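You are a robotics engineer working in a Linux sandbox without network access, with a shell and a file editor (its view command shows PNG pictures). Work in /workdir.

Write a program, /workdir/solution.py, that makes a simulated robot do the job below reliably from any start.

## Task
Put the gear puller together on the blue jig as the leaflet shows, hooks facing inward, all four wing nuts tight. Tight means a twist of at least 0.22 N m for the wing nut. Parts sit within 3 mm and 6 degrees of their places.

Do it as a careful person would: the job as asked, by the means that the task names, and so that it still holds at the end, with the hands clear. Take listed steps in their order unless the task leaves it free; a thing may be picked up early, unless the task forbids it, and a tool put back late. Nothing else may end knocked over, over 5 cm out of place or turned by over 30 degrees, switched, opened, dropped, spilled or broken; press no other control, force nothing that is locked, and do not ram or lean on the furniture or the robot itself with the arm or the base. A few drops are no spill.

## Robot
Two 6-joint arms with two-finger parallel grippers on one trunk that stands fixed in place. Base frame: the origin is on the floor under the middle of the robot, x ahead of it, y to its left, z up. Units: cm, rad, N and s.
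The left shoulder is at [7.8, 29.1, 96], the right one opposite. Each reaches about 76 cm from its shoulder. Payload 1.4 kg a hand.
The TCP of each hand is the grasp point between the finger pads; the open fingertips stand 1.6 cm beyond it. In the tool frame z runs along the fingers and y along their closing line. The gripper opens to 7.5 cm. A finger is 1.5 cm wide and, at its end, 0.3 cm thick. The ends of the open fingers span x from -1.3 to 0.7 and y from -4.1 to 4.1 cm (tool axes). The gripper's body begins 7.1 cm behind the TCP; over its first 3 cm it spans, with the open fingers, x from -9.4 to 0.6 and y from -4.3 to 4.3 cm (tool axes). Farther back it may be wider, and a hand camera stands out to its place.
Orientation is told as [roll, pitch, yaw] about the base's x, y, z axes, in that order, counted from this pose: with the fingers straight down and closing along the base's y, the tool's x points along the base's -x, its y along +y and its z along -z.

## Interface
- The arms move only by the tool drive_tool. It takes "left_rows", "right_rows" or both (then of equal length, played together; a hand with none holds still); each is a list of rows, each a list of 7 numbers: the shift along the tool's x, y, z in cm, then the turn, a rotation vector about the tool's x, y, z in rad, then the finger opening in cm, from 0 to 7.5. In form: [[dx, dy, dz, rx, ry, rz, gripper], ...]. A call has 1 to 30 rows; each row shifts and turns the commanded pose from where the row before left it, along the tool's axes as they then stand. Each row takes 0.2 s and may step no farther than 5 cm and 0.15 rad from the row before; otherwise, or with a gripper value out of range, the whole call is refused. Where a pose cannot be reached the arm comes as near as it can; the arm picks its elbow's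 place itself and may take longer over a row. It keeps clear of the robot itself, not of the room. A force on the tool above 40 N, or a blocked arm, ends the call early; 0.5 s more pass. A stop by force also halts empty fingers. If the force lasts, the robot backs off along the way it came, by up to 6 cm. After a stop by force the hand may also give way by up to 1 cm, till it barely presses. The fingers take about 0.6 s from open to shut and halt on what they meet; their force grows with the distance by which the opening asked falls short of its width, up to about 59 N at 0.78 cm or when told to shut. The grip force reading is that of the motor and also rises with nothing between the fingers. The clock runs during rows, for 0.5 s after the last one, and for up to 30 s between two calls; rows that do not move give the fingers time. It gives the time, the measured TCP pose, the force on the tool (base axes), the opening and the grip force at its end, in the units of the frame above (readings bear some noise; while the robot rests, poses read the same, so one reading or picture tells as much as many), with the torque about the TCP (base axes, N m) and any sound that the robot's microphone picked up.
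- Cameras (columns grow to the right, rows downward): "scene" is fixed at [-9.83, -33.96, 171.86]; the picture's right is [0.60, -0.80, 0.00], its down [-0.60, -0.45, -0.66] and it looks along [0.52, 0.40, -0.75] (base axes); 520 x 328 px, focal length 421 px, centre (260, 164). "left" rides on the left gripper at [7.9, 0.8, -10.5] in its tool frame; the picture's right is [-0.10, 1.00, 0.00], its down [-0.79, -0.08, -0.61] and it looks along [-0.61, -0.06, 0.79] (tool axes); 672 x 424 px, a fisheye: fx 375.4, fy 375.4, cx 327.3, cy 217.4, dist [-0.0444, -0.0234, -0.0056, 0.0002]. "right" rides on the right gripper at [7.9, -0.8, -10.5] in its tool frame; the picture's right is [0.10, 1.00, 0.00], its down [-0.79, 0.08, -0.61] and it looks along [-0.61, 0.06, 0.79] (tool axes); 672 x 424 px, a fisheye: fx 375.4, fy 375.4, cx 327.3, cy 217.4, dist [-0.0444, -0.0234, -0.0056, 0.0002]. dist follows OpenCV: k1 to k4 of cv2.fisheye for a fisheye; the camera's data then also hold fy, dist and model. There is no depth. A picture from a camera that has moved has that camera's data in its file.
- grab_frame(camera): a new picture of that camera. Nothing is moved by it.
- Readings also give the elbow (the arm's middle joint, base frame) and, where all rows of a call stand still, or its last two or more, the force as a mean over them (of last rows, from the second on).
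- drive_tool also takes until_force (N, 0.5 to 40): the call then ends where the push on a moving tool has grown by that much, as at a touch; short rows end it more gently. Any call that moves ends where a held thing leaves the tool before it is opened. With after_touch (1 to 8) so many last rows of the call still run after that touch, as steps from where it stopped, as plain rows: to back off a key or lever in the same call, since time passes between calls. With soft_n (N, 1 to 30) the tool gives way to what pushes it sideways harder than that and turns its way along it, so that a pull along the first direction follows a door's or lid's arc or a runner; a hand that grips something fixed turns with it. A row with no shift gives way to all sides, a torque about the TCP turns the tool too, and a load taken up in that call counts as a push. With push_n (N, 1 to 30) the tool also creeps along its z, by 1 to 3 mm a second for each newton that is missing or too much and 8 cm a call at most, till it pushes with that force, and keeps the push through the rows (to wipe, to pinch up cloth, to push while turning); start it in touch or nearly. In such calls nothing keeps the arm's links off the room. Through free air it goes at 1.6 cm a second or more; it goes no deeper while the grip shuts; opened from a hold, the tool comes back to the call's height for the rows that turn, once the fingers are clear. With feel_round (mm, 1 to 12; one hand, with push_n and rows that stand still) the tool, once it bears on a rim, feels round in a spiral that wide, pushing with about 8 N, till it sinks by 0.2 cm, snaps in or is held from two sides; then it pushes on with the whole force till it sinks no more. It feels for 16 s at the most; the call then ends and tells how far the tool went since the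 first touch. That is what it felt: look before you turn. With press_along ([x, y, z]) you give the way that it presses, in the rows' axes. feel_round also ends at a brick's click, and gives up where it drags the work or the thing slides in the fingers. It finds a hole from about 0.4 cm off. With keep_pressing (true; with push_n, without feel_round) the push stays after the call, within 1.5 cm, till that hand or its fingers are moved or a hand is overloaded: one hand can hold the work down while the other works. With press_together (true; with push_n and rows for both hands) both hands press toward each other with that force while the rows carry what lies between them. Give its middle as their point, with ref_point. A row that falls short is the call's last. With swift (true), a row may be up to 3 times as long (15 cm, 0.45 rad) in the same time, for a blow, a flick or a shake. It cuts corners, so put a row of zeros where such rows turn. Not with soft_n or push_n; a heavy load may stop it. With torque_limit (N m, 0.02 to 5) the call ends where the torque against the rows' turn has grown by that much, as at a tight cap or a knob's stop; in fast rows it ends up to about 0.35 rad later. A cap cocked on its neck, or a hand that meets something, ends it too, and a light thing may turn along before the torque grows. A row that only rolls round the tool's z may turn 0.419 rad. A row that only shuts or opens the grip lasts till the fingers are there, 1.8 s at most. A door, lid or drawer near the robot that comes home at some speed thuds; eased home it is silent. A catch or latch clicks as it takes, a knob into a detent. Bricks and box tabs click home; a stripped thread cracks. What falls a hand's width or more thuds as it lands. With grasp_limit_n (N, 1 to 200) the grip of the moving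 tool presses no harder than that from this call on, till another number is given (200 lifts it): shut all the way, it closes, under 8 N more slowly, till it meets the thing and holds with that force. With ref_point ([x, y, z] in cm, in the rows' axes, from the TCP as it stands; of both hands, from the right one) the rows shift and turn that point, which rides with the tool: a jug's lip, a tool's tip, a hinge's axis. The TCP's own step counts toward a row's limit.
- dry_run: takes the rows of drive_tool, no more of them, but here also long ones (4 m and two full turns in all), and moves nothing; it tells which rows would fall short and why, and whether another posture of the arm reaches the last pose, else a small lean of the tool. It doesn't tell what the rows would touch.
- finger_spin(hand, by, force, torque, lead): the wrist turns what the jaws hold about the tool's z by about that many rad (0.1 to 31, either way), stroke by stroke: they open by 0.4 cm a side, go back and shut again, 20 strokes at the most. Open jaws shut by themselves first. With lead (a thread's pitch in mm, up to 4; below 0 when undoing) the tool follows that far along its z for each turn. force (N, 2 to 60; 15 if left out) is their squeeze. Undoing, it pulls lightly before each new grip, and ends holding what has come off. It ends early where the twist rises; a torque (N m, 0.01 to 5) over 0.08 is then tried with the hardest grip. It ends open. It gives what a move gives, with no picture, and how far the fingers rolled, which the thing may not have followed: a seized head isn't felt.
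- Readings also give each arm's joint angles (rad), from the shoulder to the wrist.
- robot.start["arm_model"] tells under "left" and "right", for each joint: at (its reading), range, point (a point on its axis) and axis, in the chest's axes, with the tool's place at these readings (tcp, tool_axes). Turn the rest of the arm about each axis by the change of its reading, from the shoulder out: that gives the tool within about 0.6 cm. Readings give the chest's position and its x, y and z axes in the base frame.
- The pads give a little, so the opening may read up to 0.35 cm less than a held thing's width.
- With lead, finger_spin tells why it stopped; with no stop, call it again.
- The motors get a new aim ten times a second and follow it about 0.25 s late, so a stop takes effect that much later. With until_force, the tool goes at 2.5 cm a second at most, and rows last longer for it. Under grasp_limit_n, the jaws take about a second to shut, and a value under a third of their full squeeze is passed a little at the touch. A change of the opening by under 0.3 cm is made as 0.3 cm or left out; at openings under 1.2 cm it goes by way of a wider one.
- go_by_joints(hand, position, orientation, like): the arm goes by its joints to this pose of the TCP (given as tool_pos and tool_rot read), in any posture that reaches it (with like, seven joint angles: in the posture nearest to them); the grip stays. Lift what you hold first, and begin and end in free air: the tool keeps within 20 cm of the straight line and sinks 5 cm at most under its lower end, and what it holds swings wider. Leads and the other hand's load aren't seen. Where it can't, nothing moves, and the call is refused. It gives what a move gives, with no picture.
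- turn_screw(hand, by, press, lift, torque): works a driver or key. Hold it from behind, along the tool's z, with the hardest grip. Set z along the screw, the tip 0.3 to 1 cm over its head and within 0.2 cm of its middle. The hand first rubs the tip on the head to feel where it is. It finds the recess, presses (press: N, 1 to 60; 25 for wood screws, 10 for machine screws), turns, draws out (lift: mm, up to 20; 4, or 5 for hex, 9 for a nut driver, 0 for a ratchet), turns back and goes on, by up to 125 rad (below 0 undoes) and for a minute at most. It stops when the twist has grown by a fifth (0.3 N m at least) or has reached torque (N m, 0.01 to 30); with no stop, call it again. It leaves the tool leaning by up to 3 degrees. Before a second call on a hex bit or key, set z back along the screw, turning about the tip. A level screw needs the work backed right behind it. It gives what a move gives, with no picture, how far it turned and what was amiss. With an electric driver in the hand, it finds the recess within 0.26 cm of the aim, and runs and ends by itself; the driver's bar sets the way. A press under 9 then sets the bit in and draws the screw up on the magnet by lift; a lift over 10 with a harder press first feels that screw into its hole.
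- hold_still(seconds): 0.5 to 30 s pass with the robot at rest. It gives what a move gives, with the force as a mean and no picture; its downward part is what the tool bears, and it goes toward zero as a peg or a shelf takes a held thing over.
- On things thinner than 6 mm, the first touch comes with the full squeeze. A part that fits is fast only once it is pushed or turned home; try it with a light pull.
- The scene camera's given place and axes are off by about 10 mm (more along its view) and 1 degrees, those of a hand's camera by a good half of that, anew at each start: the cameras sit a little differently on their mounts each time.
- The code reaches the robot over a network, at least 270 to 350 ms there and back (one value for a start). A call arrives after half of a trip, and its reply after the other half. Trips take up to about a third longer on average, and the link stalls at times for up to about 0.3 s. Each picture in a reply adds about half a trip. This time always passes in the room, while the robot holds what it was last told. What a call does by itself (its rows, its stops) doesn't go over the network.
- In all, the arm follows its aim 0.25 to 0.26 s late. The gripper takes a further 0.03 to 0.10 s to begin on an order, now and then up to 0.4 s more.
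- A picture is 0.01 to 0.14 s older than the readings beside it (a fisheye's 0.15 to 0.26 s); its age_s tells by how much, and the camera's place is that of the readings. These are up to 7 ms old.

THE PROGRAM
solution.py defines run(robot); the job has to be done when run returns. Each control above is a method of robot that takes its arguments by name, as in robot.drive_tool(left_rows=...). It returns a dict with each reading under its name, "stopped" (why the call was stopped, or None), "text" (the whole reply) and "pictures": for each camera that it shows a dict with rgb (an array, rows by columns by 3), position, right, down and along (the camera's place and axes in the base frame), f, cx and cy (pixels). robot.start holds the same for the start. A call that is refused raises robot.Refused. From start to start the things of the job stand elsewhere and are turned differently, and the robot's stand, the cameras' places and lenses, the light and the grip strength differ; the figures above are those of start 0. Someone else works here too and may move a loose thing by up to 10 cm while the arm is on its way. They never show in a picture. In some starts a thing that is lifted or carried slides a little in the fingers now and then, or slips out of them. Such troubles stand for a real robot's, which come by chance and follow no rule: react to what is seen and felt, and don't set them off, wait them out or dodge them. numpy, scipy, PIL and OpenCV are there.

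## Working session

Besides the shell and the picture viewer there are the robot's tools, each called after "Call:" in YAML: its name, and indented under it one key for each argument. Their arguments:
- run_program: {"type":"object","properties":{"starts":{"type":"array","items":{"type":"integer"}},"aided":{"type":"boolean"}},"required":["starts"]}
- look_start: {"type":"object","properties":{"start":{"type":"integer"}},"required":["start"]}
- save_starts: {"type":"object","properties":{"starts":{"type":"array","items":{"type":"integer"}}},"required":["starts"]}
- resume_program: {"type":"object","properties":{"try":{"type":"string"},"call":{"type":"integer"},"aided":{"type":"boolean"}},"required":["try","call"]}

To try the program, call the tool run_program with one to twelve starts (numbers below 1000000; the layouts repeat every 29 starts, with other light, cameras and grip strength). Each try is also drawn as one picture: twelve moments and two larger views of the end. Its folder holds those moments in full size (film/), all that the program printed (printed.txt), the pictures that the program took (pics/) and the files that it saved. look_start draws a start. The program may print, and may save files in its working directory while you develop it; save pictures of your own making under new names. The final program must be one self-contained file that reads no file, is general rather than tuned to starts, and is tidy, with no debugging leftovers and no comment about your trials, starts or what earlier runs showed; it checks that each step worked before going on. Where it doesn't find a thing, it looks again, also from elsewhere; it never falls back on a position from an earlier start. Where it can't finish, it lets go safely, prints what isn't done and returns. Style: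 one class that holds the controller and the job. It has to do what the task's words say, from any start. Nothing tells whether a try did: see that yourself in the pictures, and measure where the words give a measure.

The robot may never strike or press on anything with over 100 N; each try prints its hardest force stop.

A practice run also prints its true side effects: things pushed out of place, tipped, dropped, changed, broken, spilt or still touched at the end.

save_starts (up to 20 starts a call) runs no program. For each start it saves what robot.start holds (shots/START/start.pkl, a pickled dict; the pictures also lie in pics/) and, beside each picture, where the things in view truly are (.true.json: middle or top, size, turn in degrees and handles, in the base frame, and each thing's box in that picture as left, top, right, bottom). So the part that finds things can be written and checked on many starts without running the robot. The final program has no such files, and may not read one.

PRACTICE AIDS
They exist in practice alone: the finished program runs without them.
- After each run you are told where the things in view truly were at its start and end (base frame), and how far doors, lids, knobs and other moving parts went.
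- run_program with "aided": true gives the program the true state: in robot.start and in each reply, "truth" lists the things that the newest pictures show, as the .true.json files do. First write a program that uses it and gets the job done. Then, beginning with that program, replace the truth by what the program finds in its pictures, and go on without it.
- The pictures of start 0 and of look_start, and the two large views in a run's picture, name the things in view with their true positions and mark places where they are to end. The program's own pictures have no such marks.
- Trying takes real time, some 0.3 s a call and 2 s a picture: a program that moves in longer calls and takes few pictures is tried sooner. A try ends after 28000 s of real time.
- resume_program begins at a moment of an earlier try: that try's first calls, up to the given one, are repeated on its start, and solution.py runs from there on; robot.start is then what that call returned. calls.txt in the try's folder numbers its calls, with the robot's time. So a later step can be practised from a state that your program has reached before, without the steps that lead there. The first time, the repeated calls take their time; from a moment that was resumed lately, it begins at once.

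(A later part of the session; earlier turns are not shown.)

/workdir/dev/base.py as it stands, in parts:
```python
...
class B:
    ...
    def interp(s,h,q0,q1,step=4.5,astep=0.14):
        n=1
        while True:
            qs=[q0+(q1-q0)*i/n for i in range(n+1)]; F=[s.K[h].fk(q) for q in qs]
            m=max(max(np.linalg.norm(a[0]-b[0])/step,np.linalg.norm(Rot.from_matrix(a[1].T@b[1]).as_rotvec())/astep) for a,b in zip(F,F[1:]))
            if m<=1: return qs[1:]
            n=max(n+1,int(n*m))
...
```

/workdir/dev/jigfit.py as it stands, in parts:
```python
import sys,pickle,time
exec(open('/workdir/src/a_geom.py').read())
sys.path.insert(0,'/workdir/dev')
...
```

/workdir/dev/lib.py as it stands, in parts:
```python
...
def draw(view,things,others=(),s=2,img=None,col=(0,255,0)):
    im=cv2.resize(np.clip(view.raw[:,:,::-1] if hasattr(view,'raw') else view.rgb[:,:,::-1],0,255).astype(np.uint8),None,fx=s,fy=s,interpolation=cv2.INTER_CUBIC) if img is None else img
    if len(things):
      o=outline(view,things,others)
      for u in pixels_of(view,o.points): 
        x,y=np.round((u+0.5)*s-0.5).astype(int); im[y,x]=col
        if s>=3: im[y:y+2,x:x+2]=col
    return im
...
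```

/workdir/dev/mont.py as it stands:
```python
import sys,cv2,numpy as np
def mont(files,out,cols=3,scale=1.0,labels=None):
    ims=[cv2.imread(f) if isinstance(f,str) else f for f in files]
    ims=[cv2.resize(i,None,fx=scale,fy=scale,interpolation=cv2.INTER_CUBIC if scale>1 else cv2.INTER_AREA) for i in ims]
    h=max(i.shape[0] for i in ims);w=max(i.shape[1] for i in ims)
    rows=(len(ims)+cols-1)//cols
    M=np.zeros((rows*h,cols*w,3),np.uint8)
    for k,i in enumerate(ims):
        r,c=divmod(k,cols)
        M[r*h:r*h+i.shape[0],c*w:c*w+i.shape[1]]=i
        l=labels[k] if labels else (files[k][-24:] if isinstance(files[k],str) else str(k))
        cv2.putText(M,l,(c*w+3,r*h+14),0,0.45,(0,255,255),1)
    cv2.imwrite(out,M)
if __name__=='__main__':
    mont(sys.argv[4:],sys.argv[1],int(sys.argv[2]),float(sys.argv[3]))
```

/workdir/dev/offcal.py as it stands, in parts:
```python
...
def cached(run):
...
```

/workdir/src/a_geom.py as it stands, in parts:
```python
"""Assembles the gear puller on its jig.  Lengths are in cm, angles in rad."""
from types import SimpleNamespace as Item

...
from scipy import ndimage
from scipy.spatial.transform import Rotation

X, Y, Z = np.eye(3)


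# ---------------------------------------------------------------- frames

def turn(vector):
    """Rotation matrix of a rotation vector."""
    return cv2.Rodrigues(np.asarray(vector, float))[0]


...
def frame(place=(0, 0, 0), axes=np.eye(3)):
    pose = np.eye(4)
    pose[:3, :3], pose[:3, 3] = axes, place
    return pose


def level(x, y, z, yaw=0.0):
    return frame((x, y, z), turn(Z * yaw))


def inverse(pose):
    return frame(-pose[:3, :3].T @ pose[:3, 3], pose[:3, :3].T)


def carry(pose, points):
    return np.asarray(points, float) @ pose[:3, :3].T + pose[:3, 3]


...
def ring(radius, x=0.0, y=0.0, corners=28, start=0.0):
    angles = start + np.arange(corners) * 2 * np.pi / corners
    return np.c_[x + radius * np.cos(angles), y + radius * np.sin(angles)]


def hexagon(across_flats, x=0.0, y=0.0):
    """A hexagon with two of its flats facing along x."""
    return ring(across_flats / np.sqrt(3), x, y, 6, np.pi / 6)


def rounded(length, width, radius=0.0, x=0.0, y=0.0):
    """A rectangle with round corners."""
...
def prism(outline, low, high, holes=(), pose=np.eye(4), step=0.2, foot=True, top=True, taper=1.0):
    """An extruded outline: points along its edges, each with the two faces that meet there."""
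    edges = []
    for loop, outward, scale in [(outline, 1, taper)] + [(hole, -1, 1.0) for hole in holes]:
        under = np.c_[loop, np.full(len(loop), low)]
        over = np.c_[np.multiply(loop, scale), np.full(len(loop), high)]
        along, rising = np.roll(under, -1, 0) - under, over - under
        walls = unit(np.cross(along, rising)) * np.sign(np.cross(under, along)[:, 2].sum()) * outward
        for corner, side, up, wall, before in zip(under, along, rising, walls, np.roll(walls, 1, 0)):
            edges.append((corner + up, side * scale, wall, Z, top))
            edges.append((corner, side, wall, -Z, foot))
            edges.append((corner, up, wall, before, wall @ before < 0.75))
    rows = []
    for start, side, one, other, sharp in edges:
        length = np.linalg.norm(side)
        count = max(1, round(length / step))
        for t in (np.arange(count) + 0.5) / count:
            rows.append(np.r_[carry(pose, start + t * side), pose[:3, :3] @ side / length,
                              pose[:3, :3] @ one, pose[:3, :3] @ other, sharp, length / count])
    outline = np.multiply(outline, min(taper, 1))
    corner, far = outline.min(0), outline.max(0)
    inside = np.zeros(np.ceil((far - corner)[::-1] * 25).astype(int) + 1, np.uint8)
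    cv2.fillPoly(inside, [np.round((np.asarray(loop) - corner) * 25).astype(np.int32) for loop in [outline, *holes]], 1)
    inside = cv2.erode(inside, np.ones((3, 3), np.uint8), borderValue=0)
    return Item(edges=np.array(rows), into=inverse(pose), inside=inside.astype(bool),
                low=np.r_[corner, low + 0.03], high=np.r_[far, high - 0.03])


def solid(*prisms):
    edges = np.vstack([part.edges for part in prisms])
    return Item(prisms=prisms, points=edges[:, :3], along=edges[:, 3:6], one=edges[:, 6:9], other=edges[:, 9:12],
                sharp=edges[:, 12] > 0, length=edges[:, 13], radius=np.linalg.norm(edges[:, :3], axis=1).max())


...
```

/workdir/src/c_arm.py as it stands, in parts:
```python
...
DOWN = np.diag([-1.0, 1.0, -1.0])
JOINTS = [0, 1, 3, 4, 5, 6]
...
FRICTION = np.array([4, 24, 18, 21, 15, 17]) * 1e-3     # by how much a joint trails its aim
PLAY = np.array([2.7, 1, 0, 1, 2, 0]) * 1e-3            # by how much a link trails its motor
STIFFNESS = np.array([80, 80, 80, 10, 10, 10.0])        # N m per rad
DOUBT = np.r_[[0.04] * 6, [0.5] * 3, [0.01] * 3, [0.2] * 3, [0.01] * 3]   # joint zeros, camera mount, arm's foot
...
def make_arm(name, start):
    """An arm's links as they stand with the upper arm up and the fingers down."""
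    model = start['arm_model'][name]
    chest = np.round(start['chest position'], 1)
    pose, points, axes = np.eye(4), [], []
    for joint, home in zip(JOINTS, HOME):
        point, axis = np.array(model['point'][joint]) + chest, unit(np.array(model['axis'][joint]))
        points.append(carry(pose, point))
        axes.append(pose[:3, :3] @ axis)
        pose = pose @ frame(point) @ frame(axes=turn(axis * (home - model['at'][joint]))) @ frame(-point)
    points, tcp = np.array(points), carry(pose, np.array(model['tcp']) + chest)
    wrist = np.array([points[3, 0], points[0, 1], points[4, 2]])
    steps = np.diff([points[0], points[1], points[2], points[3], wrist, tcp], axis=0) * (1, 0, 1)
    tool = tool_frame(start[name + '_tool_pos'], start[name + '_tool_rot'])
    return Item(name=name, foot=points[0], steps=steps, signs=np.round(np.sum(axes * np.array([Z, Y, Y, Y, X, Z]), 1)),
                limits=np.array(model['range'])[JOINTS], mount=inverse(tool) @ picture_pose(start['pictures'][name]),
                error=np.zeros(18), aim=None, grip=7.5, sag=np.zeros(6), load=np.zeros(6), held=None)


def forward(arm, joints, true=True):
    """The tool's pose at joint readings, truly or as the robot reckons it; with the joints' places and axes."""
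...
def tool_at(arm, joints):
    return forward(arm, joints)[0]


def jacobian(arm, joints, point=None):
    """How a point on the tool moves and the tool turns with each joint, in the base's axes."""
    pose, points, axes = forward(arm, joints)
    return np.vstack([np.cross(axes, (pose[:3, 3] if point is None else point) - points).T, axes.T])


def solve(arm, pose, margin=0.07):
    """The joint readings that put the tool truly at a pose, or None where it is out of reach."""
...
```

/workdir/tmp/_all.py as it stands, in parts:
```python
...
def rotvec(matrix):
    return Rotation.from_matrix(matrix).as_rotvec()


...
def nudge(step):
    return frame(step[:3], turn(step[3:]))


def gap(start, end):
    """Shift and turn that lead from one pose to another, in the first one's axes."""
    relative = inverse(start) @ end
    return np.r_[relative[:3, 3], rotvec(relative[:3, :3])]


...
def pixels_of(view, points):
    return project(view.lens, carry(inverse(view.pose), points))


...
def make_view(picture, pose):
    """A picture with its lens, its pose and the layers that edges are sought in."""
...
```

View /workdir/tmp/a.png

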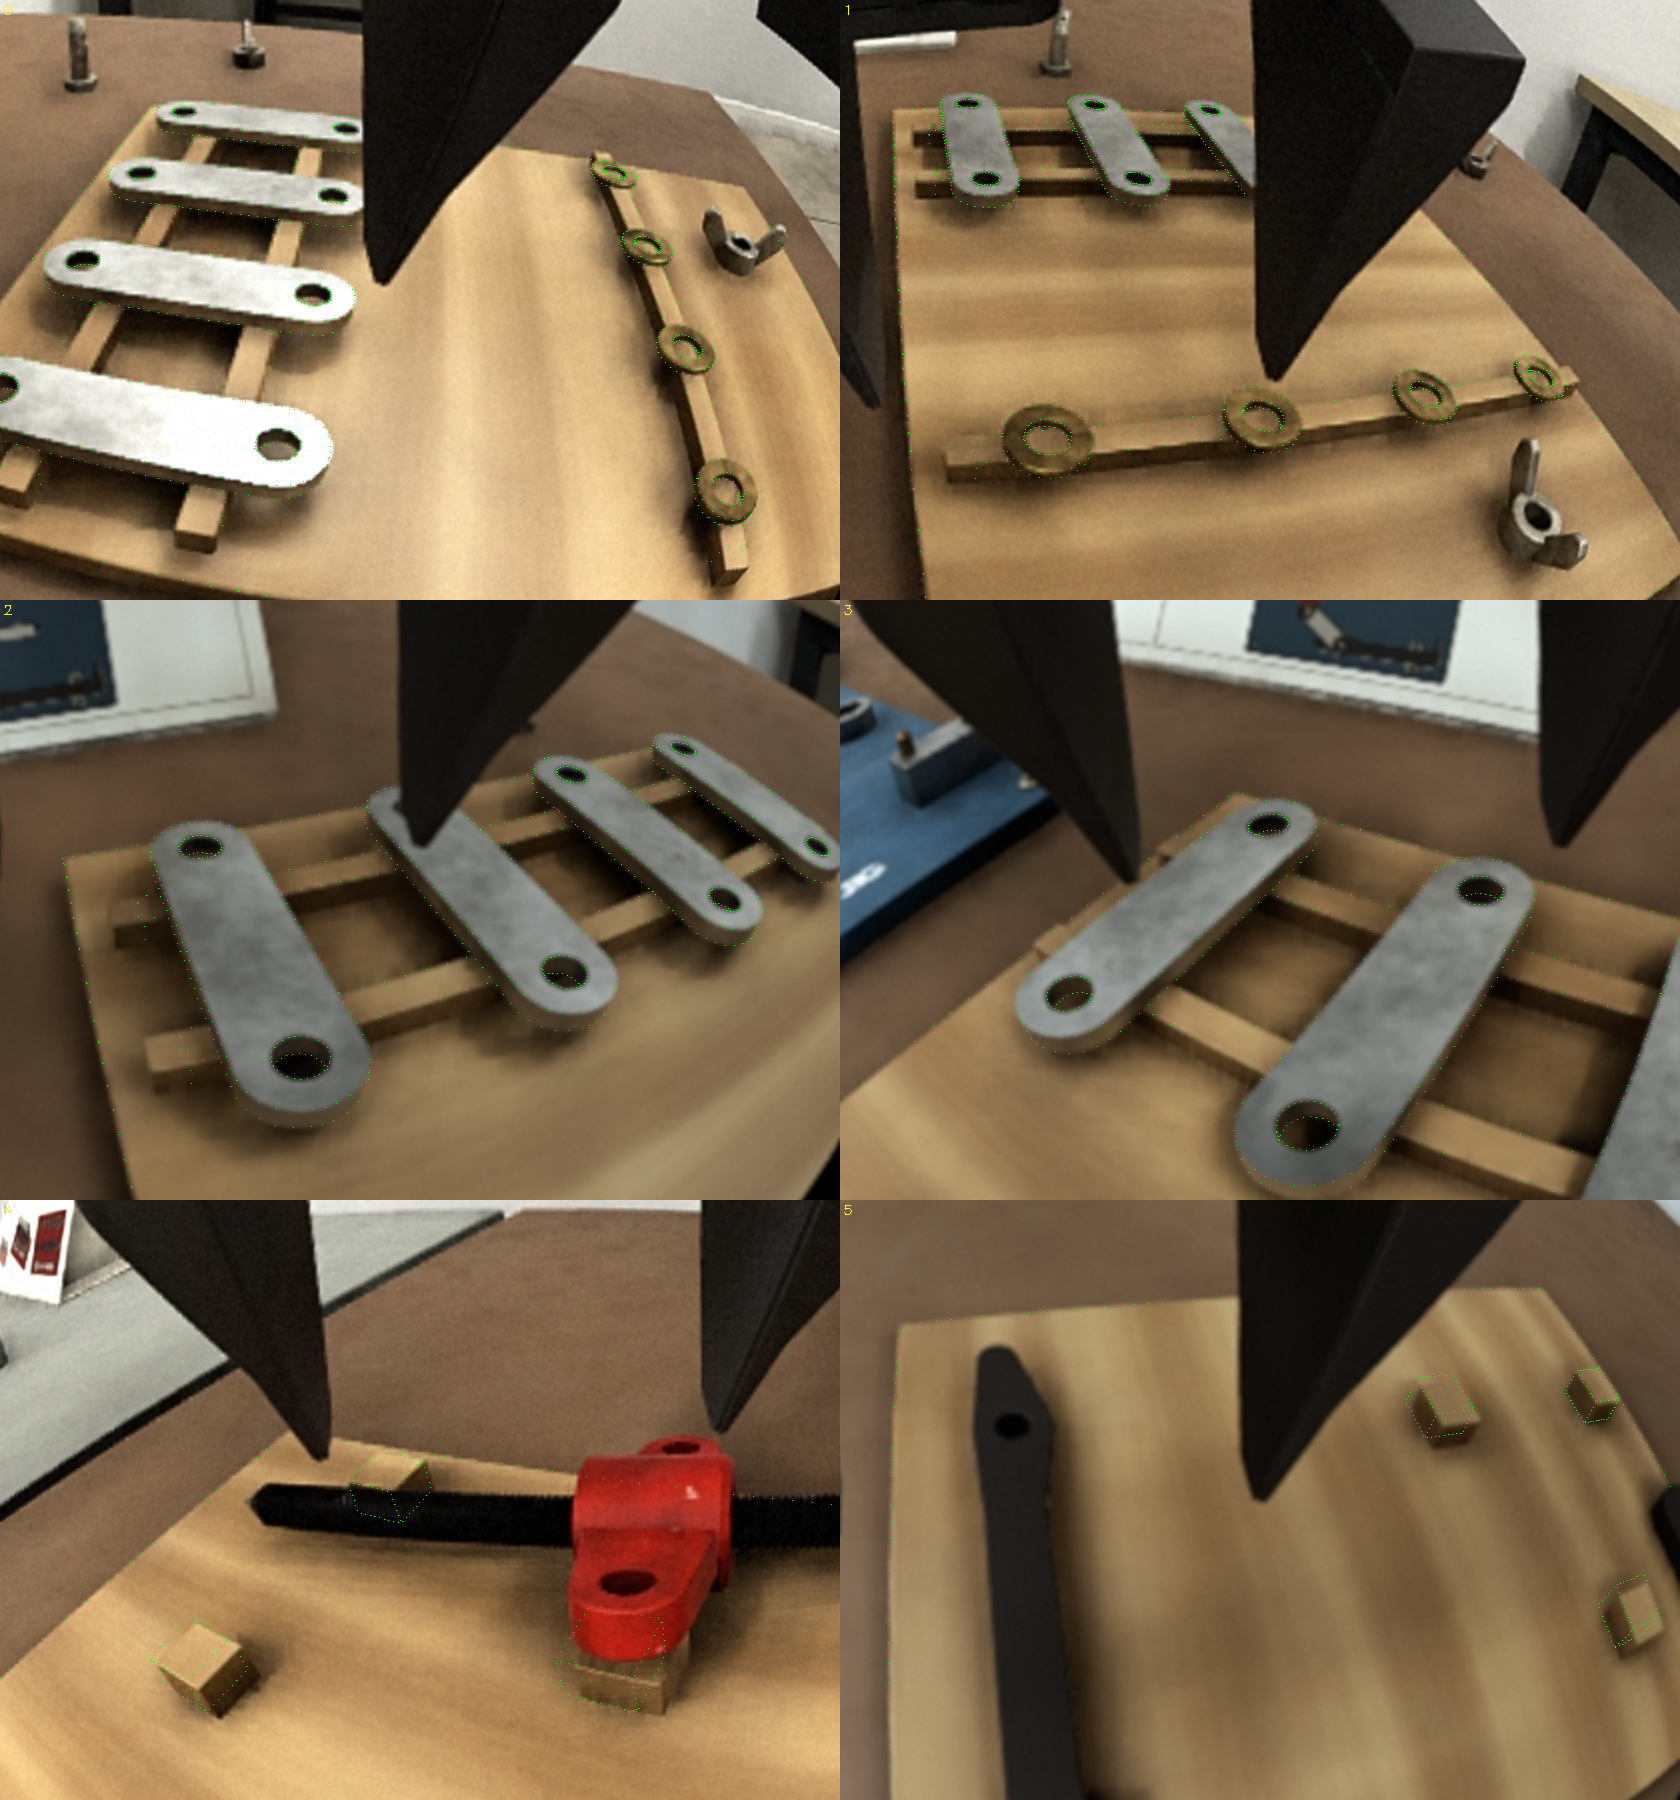

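```bash
cd /workdir; python3 - <<'E'
s=open('src/a_geom.py').read()
s=s.replace('''    return Item(edges=np.array(rows), into=inverse(pose), inside=inside.astype(bool),
''','''    cells = (np.argwhere(inside[::7, ::7])[:, ::-1] * 7 / 25 + corner)[:400 if inside.size < 60000 else 0]
    faces = carry(pose, np.c_[np.tile(cells, (2, 1)), np.repeat([low, high], len(cells))])
    return Item(edges=np.array(rows), faces=faces, into=inverse(pose), inside=inside.astype(bool),
''')
s=s.replace('''sharp=edges[:, 12] > 0, length=edges[:, 13], radius=np.linalg.norm(edges[:, :3], axis=1).max())''','''sharp=edges[:, 12] > 0, length=edges[:, 13], radius=np.linalg.norm(edges[:, :3], axis=1).max(),
                cloud=thin(np.vstack([edges[:, :3], *[part.faces for part in prisms]]), 0.15))''')
s=s.replace('''def solid(*prisms):''','''def thin(points, spacing):
    return points[np.unique(np.floor(points / spacing + 0.37), axis=0, return_index=True)[1]]


def solid(*prisms):''')
s=s.replace("from scipy.spatial.transform import Rotation","from scipy.spatial import cKDTree\nfrom scipy.spatial.transform import Rotation")
s=s.replace("from types import SimpleNamespace as Item","from itertools import product\nfrom types import SimpleNamespace")
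s=s.replace("X, Y, Z = np.eye(3)\n",'''X, Y, Z = np.eye(3)


class Item(SimpleNamespace):
    """A plain record."""
    __eq__, __ne__, __hash__ = object.__eq__, object.__ne__, object.__hash__
''')
open('src/a_geom.py','w').write(s)
E
cat > src/b_shapes.py <<'E'


# ---------------------------------------------------------------- the things of the job

TABLE, BOARD, PLATE = 74.0, 74.9, 75.0
POCKETS = [(4.0, 6.0), (7.8, 0.12), (-4.0, 6.0), (-7.8, 0.12)]
ALONG_Y = frame(axes=turn(-X * np.pi / 2))
UPRIGHT = frame(axes=turn(X * np.pi / 2))
FLIP = frame(axes=turn(Y * np.pi))


def bulk(part):
    """A prism that only hides things."""
    part.edges = part.edges[:0]
    return part


def jig_shape():
    """The jig, from the middle of its plate's top: y runs from the hooks' end to the yoke's."""
    parts = [prism(rounded(21.17, 28.95, 0.8), -0.9, 0, step=0.6)]
    for x, y in POCKETS:
        parts += [prism(ring(1.405, x, y), 0, 1.17, [hexagon(1.74, x, y)], step=0.25), bulk(prism(ring(1.2, x, y), 0, 0.55))]
    for side in (1, -1):
        parts.append(prism(rounded(3.98, 1.6, 0, 8 * side, -10), 0, 1.76, step=0.3))
        for k in (1, -1):
            parts.append(prism(ring(0.29, 8 * side + 1.4 * k, -10, 10), 1.76, 2.53))
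            parts.append(prism(ring(0.41, 9.39 * side, 13.3 * k, 12), 0, 0.1, foot=False))
    return solid(*parts, *[prism(rounded(1.99, 1.19, 0, 0, y), 0, 1.65, step=0.3) for y in (10, -4)])


def board_shape(strips, height):
    return solid(prism(rounded(31, 24), -0.9, 0, step=0.6),
                 *[prism(rounded(length, width, 0, x, y), 0, height, step=0.3) for length, width, x, y in strips])


def bolt_shape():
    return solid(prism(hexagon(1.69), 0, 0.6, step=0.15), prism(ring(0.5, corners=20), 0.6, 2.62, step=0.15),
                 prism(ring(0.5, corners=20), 2.62, 3.97, foot=False, step=0.15))


def nut_shape():
    wing = np.array([(0.95, 0.05), (2.12, 1.3), (2.15, 1.88), (1.9, 2.16), (1.52, 2.09), (0.77, 1.04)])
    return solid(prism(ring(0.94), 0, 1.0, [ring(0.53, corners=20)], step=0.15),
                 *[prism(wing * (side, 1), -0.175, 0.175, pose=UPRIGHT, step=0.15) for side in (1, -1)])


def jaw_shape():
    """A jaw from the middle of its hole: the shank runs along -y and the hook points along -x."""
    edge = [(-2.5, -12.9), (-2.56, -12.55), (-1.05, -12.45), (-0.71, -11.9), (-0.7, -3.15), (-1.3, 0.05), (-0.32, 3.47),
            (-0.08, 3.8), (0.22, 3.9), (0.63, 3.83), (0.97, 3.48), (1.29, 0.05), (1.06, -3.1), (1.05, -12.4), (0.63, -13.29),
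            (-0.25, -13.59)]
    return solid(prism(np.array(edge), -0.58, 0.58, [ring(0.545)], step=0.25))


def yoke_shape():
    """The yoke from between its holes: the spindle's tip points along -y."""
    angles = np.linspace(-1.42, 1.42, 12)
    ear = np.vstack([(1.5, -1.58), np.c_[4 + 1.195 * np.cos(angles), 1.195 * np.sin(angles)], (1.5, 1.58)])
    return solid(*[prism(ear * (side, 1), -0.55, 0.55, [ring(0.535, 4 * side)]) for side in (1, -1)],
                 prism(ring(1.695), -1.82, 1.82, pose=ALONG_Y, taper=0.875),
                 prism(ring(0.655, corners=16), -11.95, 5.25, pose=ALONG_Y, step=0.3),
                 prism(ring(0.0655, corners=16), -12.85, -11.95, pose=ALONG_Y, taper=10),
                 prism(hexagon(1.61), 5.25, 6.95, pose=ALONG_Y))


def spins(count):
    return [level(0, 0, 0, 2 * np.pi * k / count) for k in range(count)]


def pinches(centres, yaws, width):
    """Places to grip: a frame whose y is the closing line, and the width there."""
    return [Item(pose=level(*centre, np.radians(yaw)), width=width, cost=cost) for *centre, cost in centres for yaw in yaws]


# Of each kind of part: its shape, the turns that leave it alike, its mass in kg, its centre of mass, where it is
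# gripped, and how far it is lowered from the first touch to its seat.
KINDS = {
    'bolt': Item(shape=bolt_shape(), alike=spins(6), mass=0.033, middle=(0, 0, 1.6), depths=(0.6, 1.0),
                 pinches=pinches([(0, 0, 2.5, 0), (0, 0, 3.2, 0.5)], range(0, 360, 15), 1.0)),
    'link': Item(shape=solid(prism(rounded(9.4, 2.4, 1.2), 0, 0.5, [ring(0.53, 3.5), ring(0.53, -3.5)])),
                 alike=spins(2), mass=0.08, middle=(0, 0, 0.25), depths=(1.1, 1.35),
                 pinches=pinches([(0, 0, 0.25, 0), (0.7, 0, 0.25, 0.6), (-0.7, 0, 0.25, 0.6)], (0, 180), 2.4)),
    'washer': Item(shape=solid(prism(ring(1.1), 0, 0.22, [ring(0.56)], step=0.15)),
                   alike=spins(24), mass=0.005, middle=(0, 0, 0.1), depths=(1.1, 1.35, 1.5),
                   pinches=pinches([(0, 0, 0.11, 0)], range(0, 360, 15), 2.2)),
    'nut': Item(shape=nut_shape(), alike=spins(2), mass=0.03, middle=(0, 0, 0.75), depths=(1.1, 1.3),
                pinches=pinches([(0, 0, 0.65, 0)], (0, 180), 1.88) + pinches([(0, 0, 0.65, 0.5)], (20, 160, 200, 340), 1.88)
                + pinches([(0, 0, 0.65, 1.5)], (40, 140, 220, 320), 1.88) + pinches([(0, 0, 1.6, 2.5)], (90, 270), 4.28)),
    'jaw': Item(shape=jaw_shape(), alike=spins(1), mass=0.28, middle=(0, -4.8, 0), depths=(1.1, 1.3),
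                pinches=pinches([(0.17, y, 0, 0.4 * abs(y + 4.6)) for y in (-4.6, -3.7, -5.6, -6.6, -7.6)], (90, 270), 1.75)),
    'yoke': Item(shape=yoke_shape(), alike=[np.eye(4), FLIP], mass=0.5, middle=(0, -1.2, 0), depths=(0.6, 1.0, 1.3),
                 pinches=pinches([(0, -3.0, 0, 0), (0, -4.0, 0, 1), (0, 3.0, 0, 3)], (90, 270), 1.31)),
}


def seats():
    """The leaflet's steps in order: what goes where on the jig, and how far above that it first touches."""
    steps = [('bolt', level(x, y, 0.56), 0.61) for x, y in POCKETS]
    middles = [(np.add(inner, outer) / 2, np.arctan2(*np.subtract(outer, inner)[::-1])) for inner, outer in (POCKETS[:2], POCKETS[2:])]
    steps += [('link', level(*middle, 1.19, yaw), 3.35) for middle, yaw in middles]
    steps += [('yoke', level(0, POCKETS[0][1], 2.3), 2.8)]
    steps += [('jaw', level(*POCKETS[1], 2.31), 2.8), ('jaw', level(*POCKETS[3], 2.31) @ FLIP, 2.8)]
    steps += [('link', level(*middle, 2.9, yaw), 1.65) for middle, yaw in middles]
    steps += [('washer', level(x, y, 3.4), 1.15) for x, y in POCKETS]
    steps += [('nut', level(x, y, 3.62), 0.92) for x, y in POCKETS]
    return [Item(kind=kind, pose=pose, drop=drop, part=None) for kind, pose, drop in steps]


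# ---------------------------------------------------------------- the hand

TIP, FRONT = 1.55, 0.58
FINGER = np.array([(-6.4, -10.5, 2.55), (-4.5, -9.7, 2.15), (-3.0, -5.0, 1.65), (-1.0, -2.45, 0.98), (TIP, -0.48, 0.33)])  # z, back, thickness
LENS = np.array([7.9, 0, -10.5])


def hand_gap(points, width, opening):
    """How far points, in the tool's axes, lie from the hand while its fingers move between two openings."""
    x, y, z = points[:, 0], np.abs(points[:, 1]), points[:, 2]
    back, thick = np.interp(z, FINGER[:, 0], FINGER[:, 1]), np.interp(z, FINGER[:, 0], FINGER[:, 2])
    slant = np.where((z < -3) & (z > -4.5), 0.3, 0.7)
    fingers = np.max([x - FRONT, (back - x) * slant, width / 2 - y, (y - opening / 2 - thick) * 0.95, z - TIP, -7 - z], 0)
    body = np.max([x - 1.0, -10.6 - x, y - max(5.2, opening / 2 + 2.6), z + 6.3, -11 - z], 0)
    return np.min([fingers, body, np.linalg.norm(points - LENS, axis=1) - 2.3], 0)


def finger_corners(opening, side):
    """The four corners of each cross-section of a finger."""
    return np.array([[(x, side * (opening / 2 + y), z) for x in (FRONT, back) for y in (0, thick)] for z, back, thick in FINGER])


def hand_balls(opening):
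    """Points on the hand and wrist, each with the radius of what surrounds it."""
    fingers = np.vstack([finger_corners(opening, side).reshape(-1, 3) for side in (1, -1)])
    body = list(product((1.0, -4.8, -10.6), (-5.2, 0, 5.2), (-6.3, -10.5)))
    return np.vstack([np.c_[fingers, np.zeros(len(fingers))], np.c_[body, np.zeros(len(body))],
                      (*LENS, 2.3), (4, 0, -12, 1.5), *[(-4.4, 0, z, 4.5) for z in (-13, -17, -21)]])


FINGER_SHAPE = solid(
    prism(np.vstack([FINGER[:, [2, 0]] + (0.04, 0.03), (-0.04, TIP + 0.03), (-0.04, -6.4)]), -0.5, FRONT + 0.04,
          pose=frame(axes=np.array([Y, Z, X]).T)),
    prism(np.vstack([FINGER[:, [1, 0]], (FRONT, TIP), (FRONT, -6.4)]), -0.35, 0.06, pose=UPRIGHT))
E
python3 - <<'E'
exec(open('/workdir/dev/lib.py').read())
for k,v in KINDS.items(): print(k,len(v.shape.points),len(v.shape.cloud),v.shape.cloud.min(0),v.shape.cloud.max(0))
print(len(jig_shape().cloud),FINGER_SHAPE.cloud.min(0),FINGER_SHAPE.cloud.max(0))
E
```

```text
bolt 628 600 [-0.845 -0.976  0.   ] [0.845 0.976 3.97 ]
link 512 908 [-4.7 -1.2  0. ] [4.7 1.2 0.5]
washer 224 198 [-1.093 -1.093  0.   ] [1.093 1.093 0.22 ]
nut 604 634 [-2.15 -0.94  0.  ] [2.15 0.94 2.16]
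jaw 596 1318 [ -2.56 -13.59  -0.58] [1.29 3.9  0.58]
yoke 2660 3061 [ -5.185 -12.85   -1.684] [5.185 6.95  1.684]
3191 [-10.5   -0.06  -6.4 ] [0.62 2.59 1.58]
```

```bash
cd /workdir; python3 - <<'E'
s=open('src/c_arm.py').read()
s=s.replace("error=np.zeros(18), aim=None, grip=7.5, sag=np.zeros(6), load=np.zeros(6), held=None)","error=np.zeros(18), aim=None, grip=7.5, sag=np.zeros(6), friction=FRICTION.copy(), held=None)")
s=s.replace("STIFFNESS =","SCATTER = np.array([1.5, 4, 4, 2.5, 2.5, 4]) * 1e-3       # how uncertain a joint's small step is\nSTIFFNESS =")
open('src/c_arm.py','w').write(s)
E
cat > src/d_ctl.py <<'E'


class Failed(Exception):
    """A step of the job can't be done."""


class Assembler:
    """The controller and the job."""

    def __init__(self, robot):
        self.robot, self.now = robot, robot.start
        self.arms = [make_arm(name, robot.start) for name in ('left', 'right')]
        self.jig = Item(kind='jig', shape=jig_shape(), pose=None)
        self.seats = seats()
        self.fixtures, self.parts, self.sightings = [self.jig], [], []
        self.boxes = [(level(50, 0, TABLE - 10), np.array([200, 200, 10])), (level(0, 0, 82), np.array([18, 47, 7]))]

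    # ------------------------------------------------------------ moving

    def joints(self, arm):
        """The joint readings, made finer with the reading of the tool's place."""
        coarse = np.array(self.now[arm.name + '_joint angles'])[JOINTS]
        slope = jacobian(arm, coarse)[:3]
        off = self.now[arm.name + '_tool_pos'] - forward(arm, coarse, False)[0][:3, 3]
        return coarse + slope.T @ np.linalg.solve(slope @ slope.T + 1200 * np.eye(3), off)

    def stance(self, arm):
        """The joint readings less the play in the gears."""
        joints = self.joints(arm)
        return joints - PLAY * np.clip((arm.aim - joints) / (0.6 * FRICTION), -1, 1)

    def tool(self, arm):
        return tool_at(arm, self.stance(arm))

    def opening(self, arm):
        return self.now[arm.name + '_opening']

    def anchor(self, arm):
        """Makes the commanded pose known by commanding the present one."""
        joints = np.array(self.now[arm.name + '_joint angles'])[JOINTS]
        pose = forward(arm, joints, False)[0]
        angles = Rotation.from_matrix(pose[:3, :3] @ DOWN).as_euler('xyz')
        try:
            self.now = self.robot.go_by_joints(hand=arm.name, position=pose[:3, 3].tolist(), orientation=angles.tolist(),
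                                               like=np.insert(joints, 2, 0).tolist())
        except self.robot.Refused:
            pass
        arm.aim = joints

    def rows(self, arm, aims, grips, pace):
        """Rows that lead through joint aims, split where a step is too long, and the aim after each."""
        rows, passed = [], []
        aim, pose = arm.aim, forward(arm, arm.aim, False)[0]
        for goal, grip in zip(aims, grips):
            count = 1
            while True:
                stops = [aim + (goal - aim) * k / count for k in range(1, count + 1)]
                poses = [pose] + [forward(arm, stop, False)[0] for stop in stops]
                steps = np.array([gap(a, b) for a, b in zip(poses, poses[1:])])
                size = max(np.linalg.norm(steps[:, :3], axis=1).max() / pace, np.linalg.norm(steps[:, 3:], axis=1).max() / 0.147)
                if size <= 1:
                    break
                count = max(count + 1, int(count * size))
            rows += [[*step.tolist(), float(grip)] for step in steps]
            passed += stops
            aim, pose = goal, poses[-1]
        return rows, passed

    def drive(self, arm, aims, grips=None, pace=4.9, **options):
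        """Plays joint aims, a row or more for each.  Returns False where the robot stopped short."""
        aims = np.clip(aims, arm.limits[:, 0] + 0.01, arm.limits[:, 1] - 0.01)
        rows, passed = self.rows(arm, aims, np.broadcast_to(arm.grip if grips is None else grips, len(aims)), pace)
        for first in range(0, len(rows), 30):
            self.now = self.robot.drive_tool(**{arm.name + '_rows': rows[first:first + 30]}, **options)
            arm.aim, arm.grip = passed[first:first + 30][-1], rows[first:first + 30][-1][6]
            if self.now['stopped'] or any('out of reach' in key for key in self.now):
                self.anchor(arm)
                return False
        return True

    def slack(self, arm, joints):
        """The aim that leaves the joints where they are, in the middle of their friction."""
        if arm.held is None:
            return joints + arm.sag
        middle = carry(tool_at(arm, joints) @ arm.held.grip, KINDS[arm.held.kind].middle)
        return joints + arm.sag + jacobian(arm, joints, middle)[2] * 0.0981 * KINDS[arm.held.kind].mass / STIFFNESS

    def go(self, arm, stops, rest=1, learn=True, **options):
        """Pulls the joints through stances against their friction, and learns how far they trail."""
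        stops, start = np.array(stops), self.joints(arm)
        ways = np.clip(np.diff(stops, axis=0, prepend=[self.stance(arm)]) / 0.0015, -1, 1)
        aims = [self.slack(arm, stop) + (arm.friction + PLAY) * way for stop, way in zip(stops, ways)]
        done = self.drive(arm, aims + aims[-1:] * rest, **options)
        if done and learn:
            joints = self.joints(arm)
            moved = (np.abs(ways[-1]) > 0.99) & ((joints - start) * ways[-1] > 0.002)
            miss = np.clip(arm.aim - self.slack(arm, joints) - arm.friction * ways[-1], -0.02, 0.02) * moved
            arm.sag += 0.35 * miss
            arm.friction += 0.15 * miss * ways[-1]
        return done

    def line(self, arm, goal, pace=1.5, **options):
        """Moves the tool straight to a pose."""
        start = self.tool(arm)
        way = gap(start, goal)
        count = int(max(np.linalg.norm(way[:3]) / pace, np.linalg.norm(way[3:]) / 0.1)) + 1
        stops = [solve(arm, start @ nudge(way * (k + 1) / count), 0.02) for k in range(count)]
        if stops[-1] is None:
            raise Failed('a pose is out of reach')
        return self.go(arm, [stop for stop in stops if stop is not None], **options)

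    def reach(self, arm, goal, point=(0, 0, 1), within=(0.1, 0.1, 0.15, 0.03, 0.03, 0.03), tries=5):
        """Closes in on a tool pose with the fewest, finest joints.  point is what has to be exact."""
        for attempt in range(tries + 1):
            stance = self.stance(arm)
            tool = tool_at(arm, stance)
            miss = np.r_[carry(goal, point) - carry(tool, point), rotvec(goal[:3, :3] @ tool[:3, :3].T)] / within
            if np.abs(miss).max() < 1 or attempt == tries:
                return np.abs(miss).max()
            slope = jacobian(arm, stance, carry(tool, point)) / np.array(within)[:, None]
            noise = np.sum((slope * SCATTER) ** 2, 0)
            options = []
            for used in np.array(list(product((0, 1), repeat=6)))[1:]:
                step = np.linalg.solve((slope * used).T @ (slope * used) + 30 * np.eye(6), (slope * used).T @ miss)
                options.append((np.sum((slope @ step - miss) ** 2) + noise @ used, step))
            self.go(arm, [stance + min(options, key=lambda option: option[0])[1]])

    def set_grip(self, arm, opening, **options):
        self.drive(arm, [self.slack(arm, self.joints(arm))] * 3, opening, **options)

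    # ------------------------------------------------------------ keeping clear

    def surroundings(self, without=()):
        """The points of all things that stand about."""
        held = [arm.held for arm in self.arms]
        return np.vstack([carry(thing.pose, thing.shape.cloud) for thing in self.fixtures + self.parts
                          if thing not in without and thing not in held])

    def box_gap(self, balls):
        gaps = []
        for pose, half in self.boxes:
            over = np.abs(carry(inverse(pose), balls[:, :3])) - half
            gaps.append((np.linalg.norm(np.maximum(over, 0), axis=1) + np.minimum(over.max(1), 0) - balls[:, 3]).min())
        return np.array(gaps)

    def clearance(self, tool, cloud, width, opening):
        """How far the hand is from the big surfaces, and from the points of the small things."""
        balls = hand_balls(opening)
        balls[:, :3] = carry(tool, balls[:, :3])
        near = cloud[(cloud[:, 2] > np.min(balls[:, 2] - balls[:, 3]) - 3) & (np.abs(cloud[:, :2] - tool[:2, 3]).max(1) < 17)]
        return self.box_gap(balls).min(), hand_gap(carry(inverse(tool), near), width, opening).min(initial=3)

    def headroom(self, arm, joints, cloud, tree, opening):
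        """How far the hand and its load are from everything else."""
        tool = tool_at(arm, joints)
        room = min(self.clearance(tool, cloud, min(opening, arm.grip), max(opening, self.opening(arm))))
        if arm.held is not None:
            load = carry(tool @ arm.held.grip, thin(arm.held.shape.cloud, 1.0))
            room = min(room, tree.query(load, distance_upper_bound=3)[0].min(), self.box_gap(np.c_[load, 0 * load[:, 0]]).min())
        return room

    def travel(self, arm, goal, opening=None, rest=1):
        """Goes to joints by the simplest way that keeps clear of everything."""
        opening = arm.grip if opening is None else opening
        start, cloud = self.stance(arm), self.surroundings()
        tree, up = cKDTree(cloud), np.array([0, -0.12, 0, 0, 0, 0])
        ends = [min(self.headroom(arm, joints, cloud, tree, opening) - 0.1, 2.5) for joints in (start, goal)]
        tucked = [np.array([joints[0], 0.25, 1.6, 1.15, 1.57, joints[5]]) for joints in (start, goal)]
        best = None
        for via in ([], [start + up], [goal + up], [start + up, goal + up], [start + up, tucked[0], goal + up],
                    [start + up, tucked[1], goal + up], [start + up, *tucked, goal + up], [*tucked]):
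            stops, path = [start, *via, goal], []
            for a, b in zip(stops, stops[1:]):
                count = int(np.abs(b - a) @ (50, 50, 30, 20, 20, 12) / 3) + 1
                path += [a + (b - a) * (k + 1) / count for k in range(count)]
            run = np.cumsum(np.linalg.norm(np.diff([tool_at(arm, q)[:3, 3] for q in [start, *path]], axis=0), axis=1))
            wanted = np.minimum(np.minimum(ends[0] + 0.25 * run, ends[1] + 0.25 * (run[-1] - run)), 2.5)
            lack = max(need - self.headroom(arm, q, cloud, tree, opening) for q, need in zip(path, wanted))
            if best is None or lack < best[0] - 0.2:
                best = lack, stops[1:]
            if lack <= 0:
                break
        stops = []
        for before, stop in zip([start, *best[1]], best[1]):
            stops += [before + (stop - before) * 0.03, stop - (stop - before) * 0.08, stop]
        return self.go(arm, stops, rest, grips=opening)

    def park(self, arm):
        self.travel(arm, np.array([-0.9, 0.15, 1.6, 1.25, 1.57, 0]) * (arm.signs[0] * -np.sign(arm.foot[1]), 1, 1, 1, 1, 1))

    # ------------------------------------------------------------ seeing

    def camera(self, arm, joints):
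        return tool_at(arm, joints) @ arm.mount @ nudge(arm.error[6:12])

    def look(self, arm):
        picture = self.robot.grab_frame(camera=arm.name)['pictures'][arm.name]
        return self.view_of(arm, picture, self.stance(arm), self.opening(arm))

    def view_of(self, arm, picture, joints, opening):
        """A hand camera's picture, with the hand and its load masked out."""
        view = make_view(picture, self.camera(arm, joints))
        view.arm, view.joints, view.opening, view.tool = arm, joints, opening, tool_at(arm, joints)
        view.fingers = [(FINGER_SHAPE, view.tool @ frame(Y * side * opening / 2, np.diag([1, side, 1]))) for side in (1, -1)]
        view.whole = view.usable.copy()
        blocks = [np.array(list(product((1.0, -4), (-7, 7), (-6.0, -9))))]
        for side in (1, -1):
            corners = finger_corners(opening, side)
            blocks += [corners[k:k + 2].reshape(-1, 3) for k in range(len(corners) - 1)]
        for block in blocks:
            block = np.vstack([block, (block[:, None] + block).reshape(-1, 3) / 2])
            hull = cv2.convexHull(np.round(pixels_of(view, carry(view.tool, block))).astype(np.int32))
            cv2.fillPoly(view.usable, [hull], 0)
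            cv2.polylines(view.usable, [hull], True, 0, 7)
        return view
E
cat > tmp/t1.py <<'E'
exec(open('/workdir/dev/fitshape.py').read())
ims=[]
for run,idx in (('008_start4',(10,12)),('008_start19',(10,12)),('009_start5',(24,26)),('009_start13',(38,40,44))):
    j,P,d=cached(run); A={a.name:a for a in j.arms}
    for i in idx:
        e=P[i];p=dict(e['pic']);p['rgb']=rgb(e); v=j.view_of(A[e['h']],p,e['q'],e['op'])
        im=(255*(p['rgb'][:,:,::-1]/255)**.6).astype(np.uint8).copy(); m=v.usable
        im[(m==0)&(cv2.dilate(m,np.ones((3,3)))>0)]=(0,0,255)
        v.usable=v.whole; im=draw(v,v.fingers,s=1,img=im)
        ims.append(cv2.rotate(im,cv2.ROTATE_180)[:290,60:610])
print(j.arms[0].signs,j.arms[1].signs)
mont(ims,'/workdir/tmp/a.png',3,1.15)
E
python3 tmp/t1.py
```

```text
[-1.  1.  1.  1.  1.  1.] [ 1.  1.  1.  1. -1. -1.]
```

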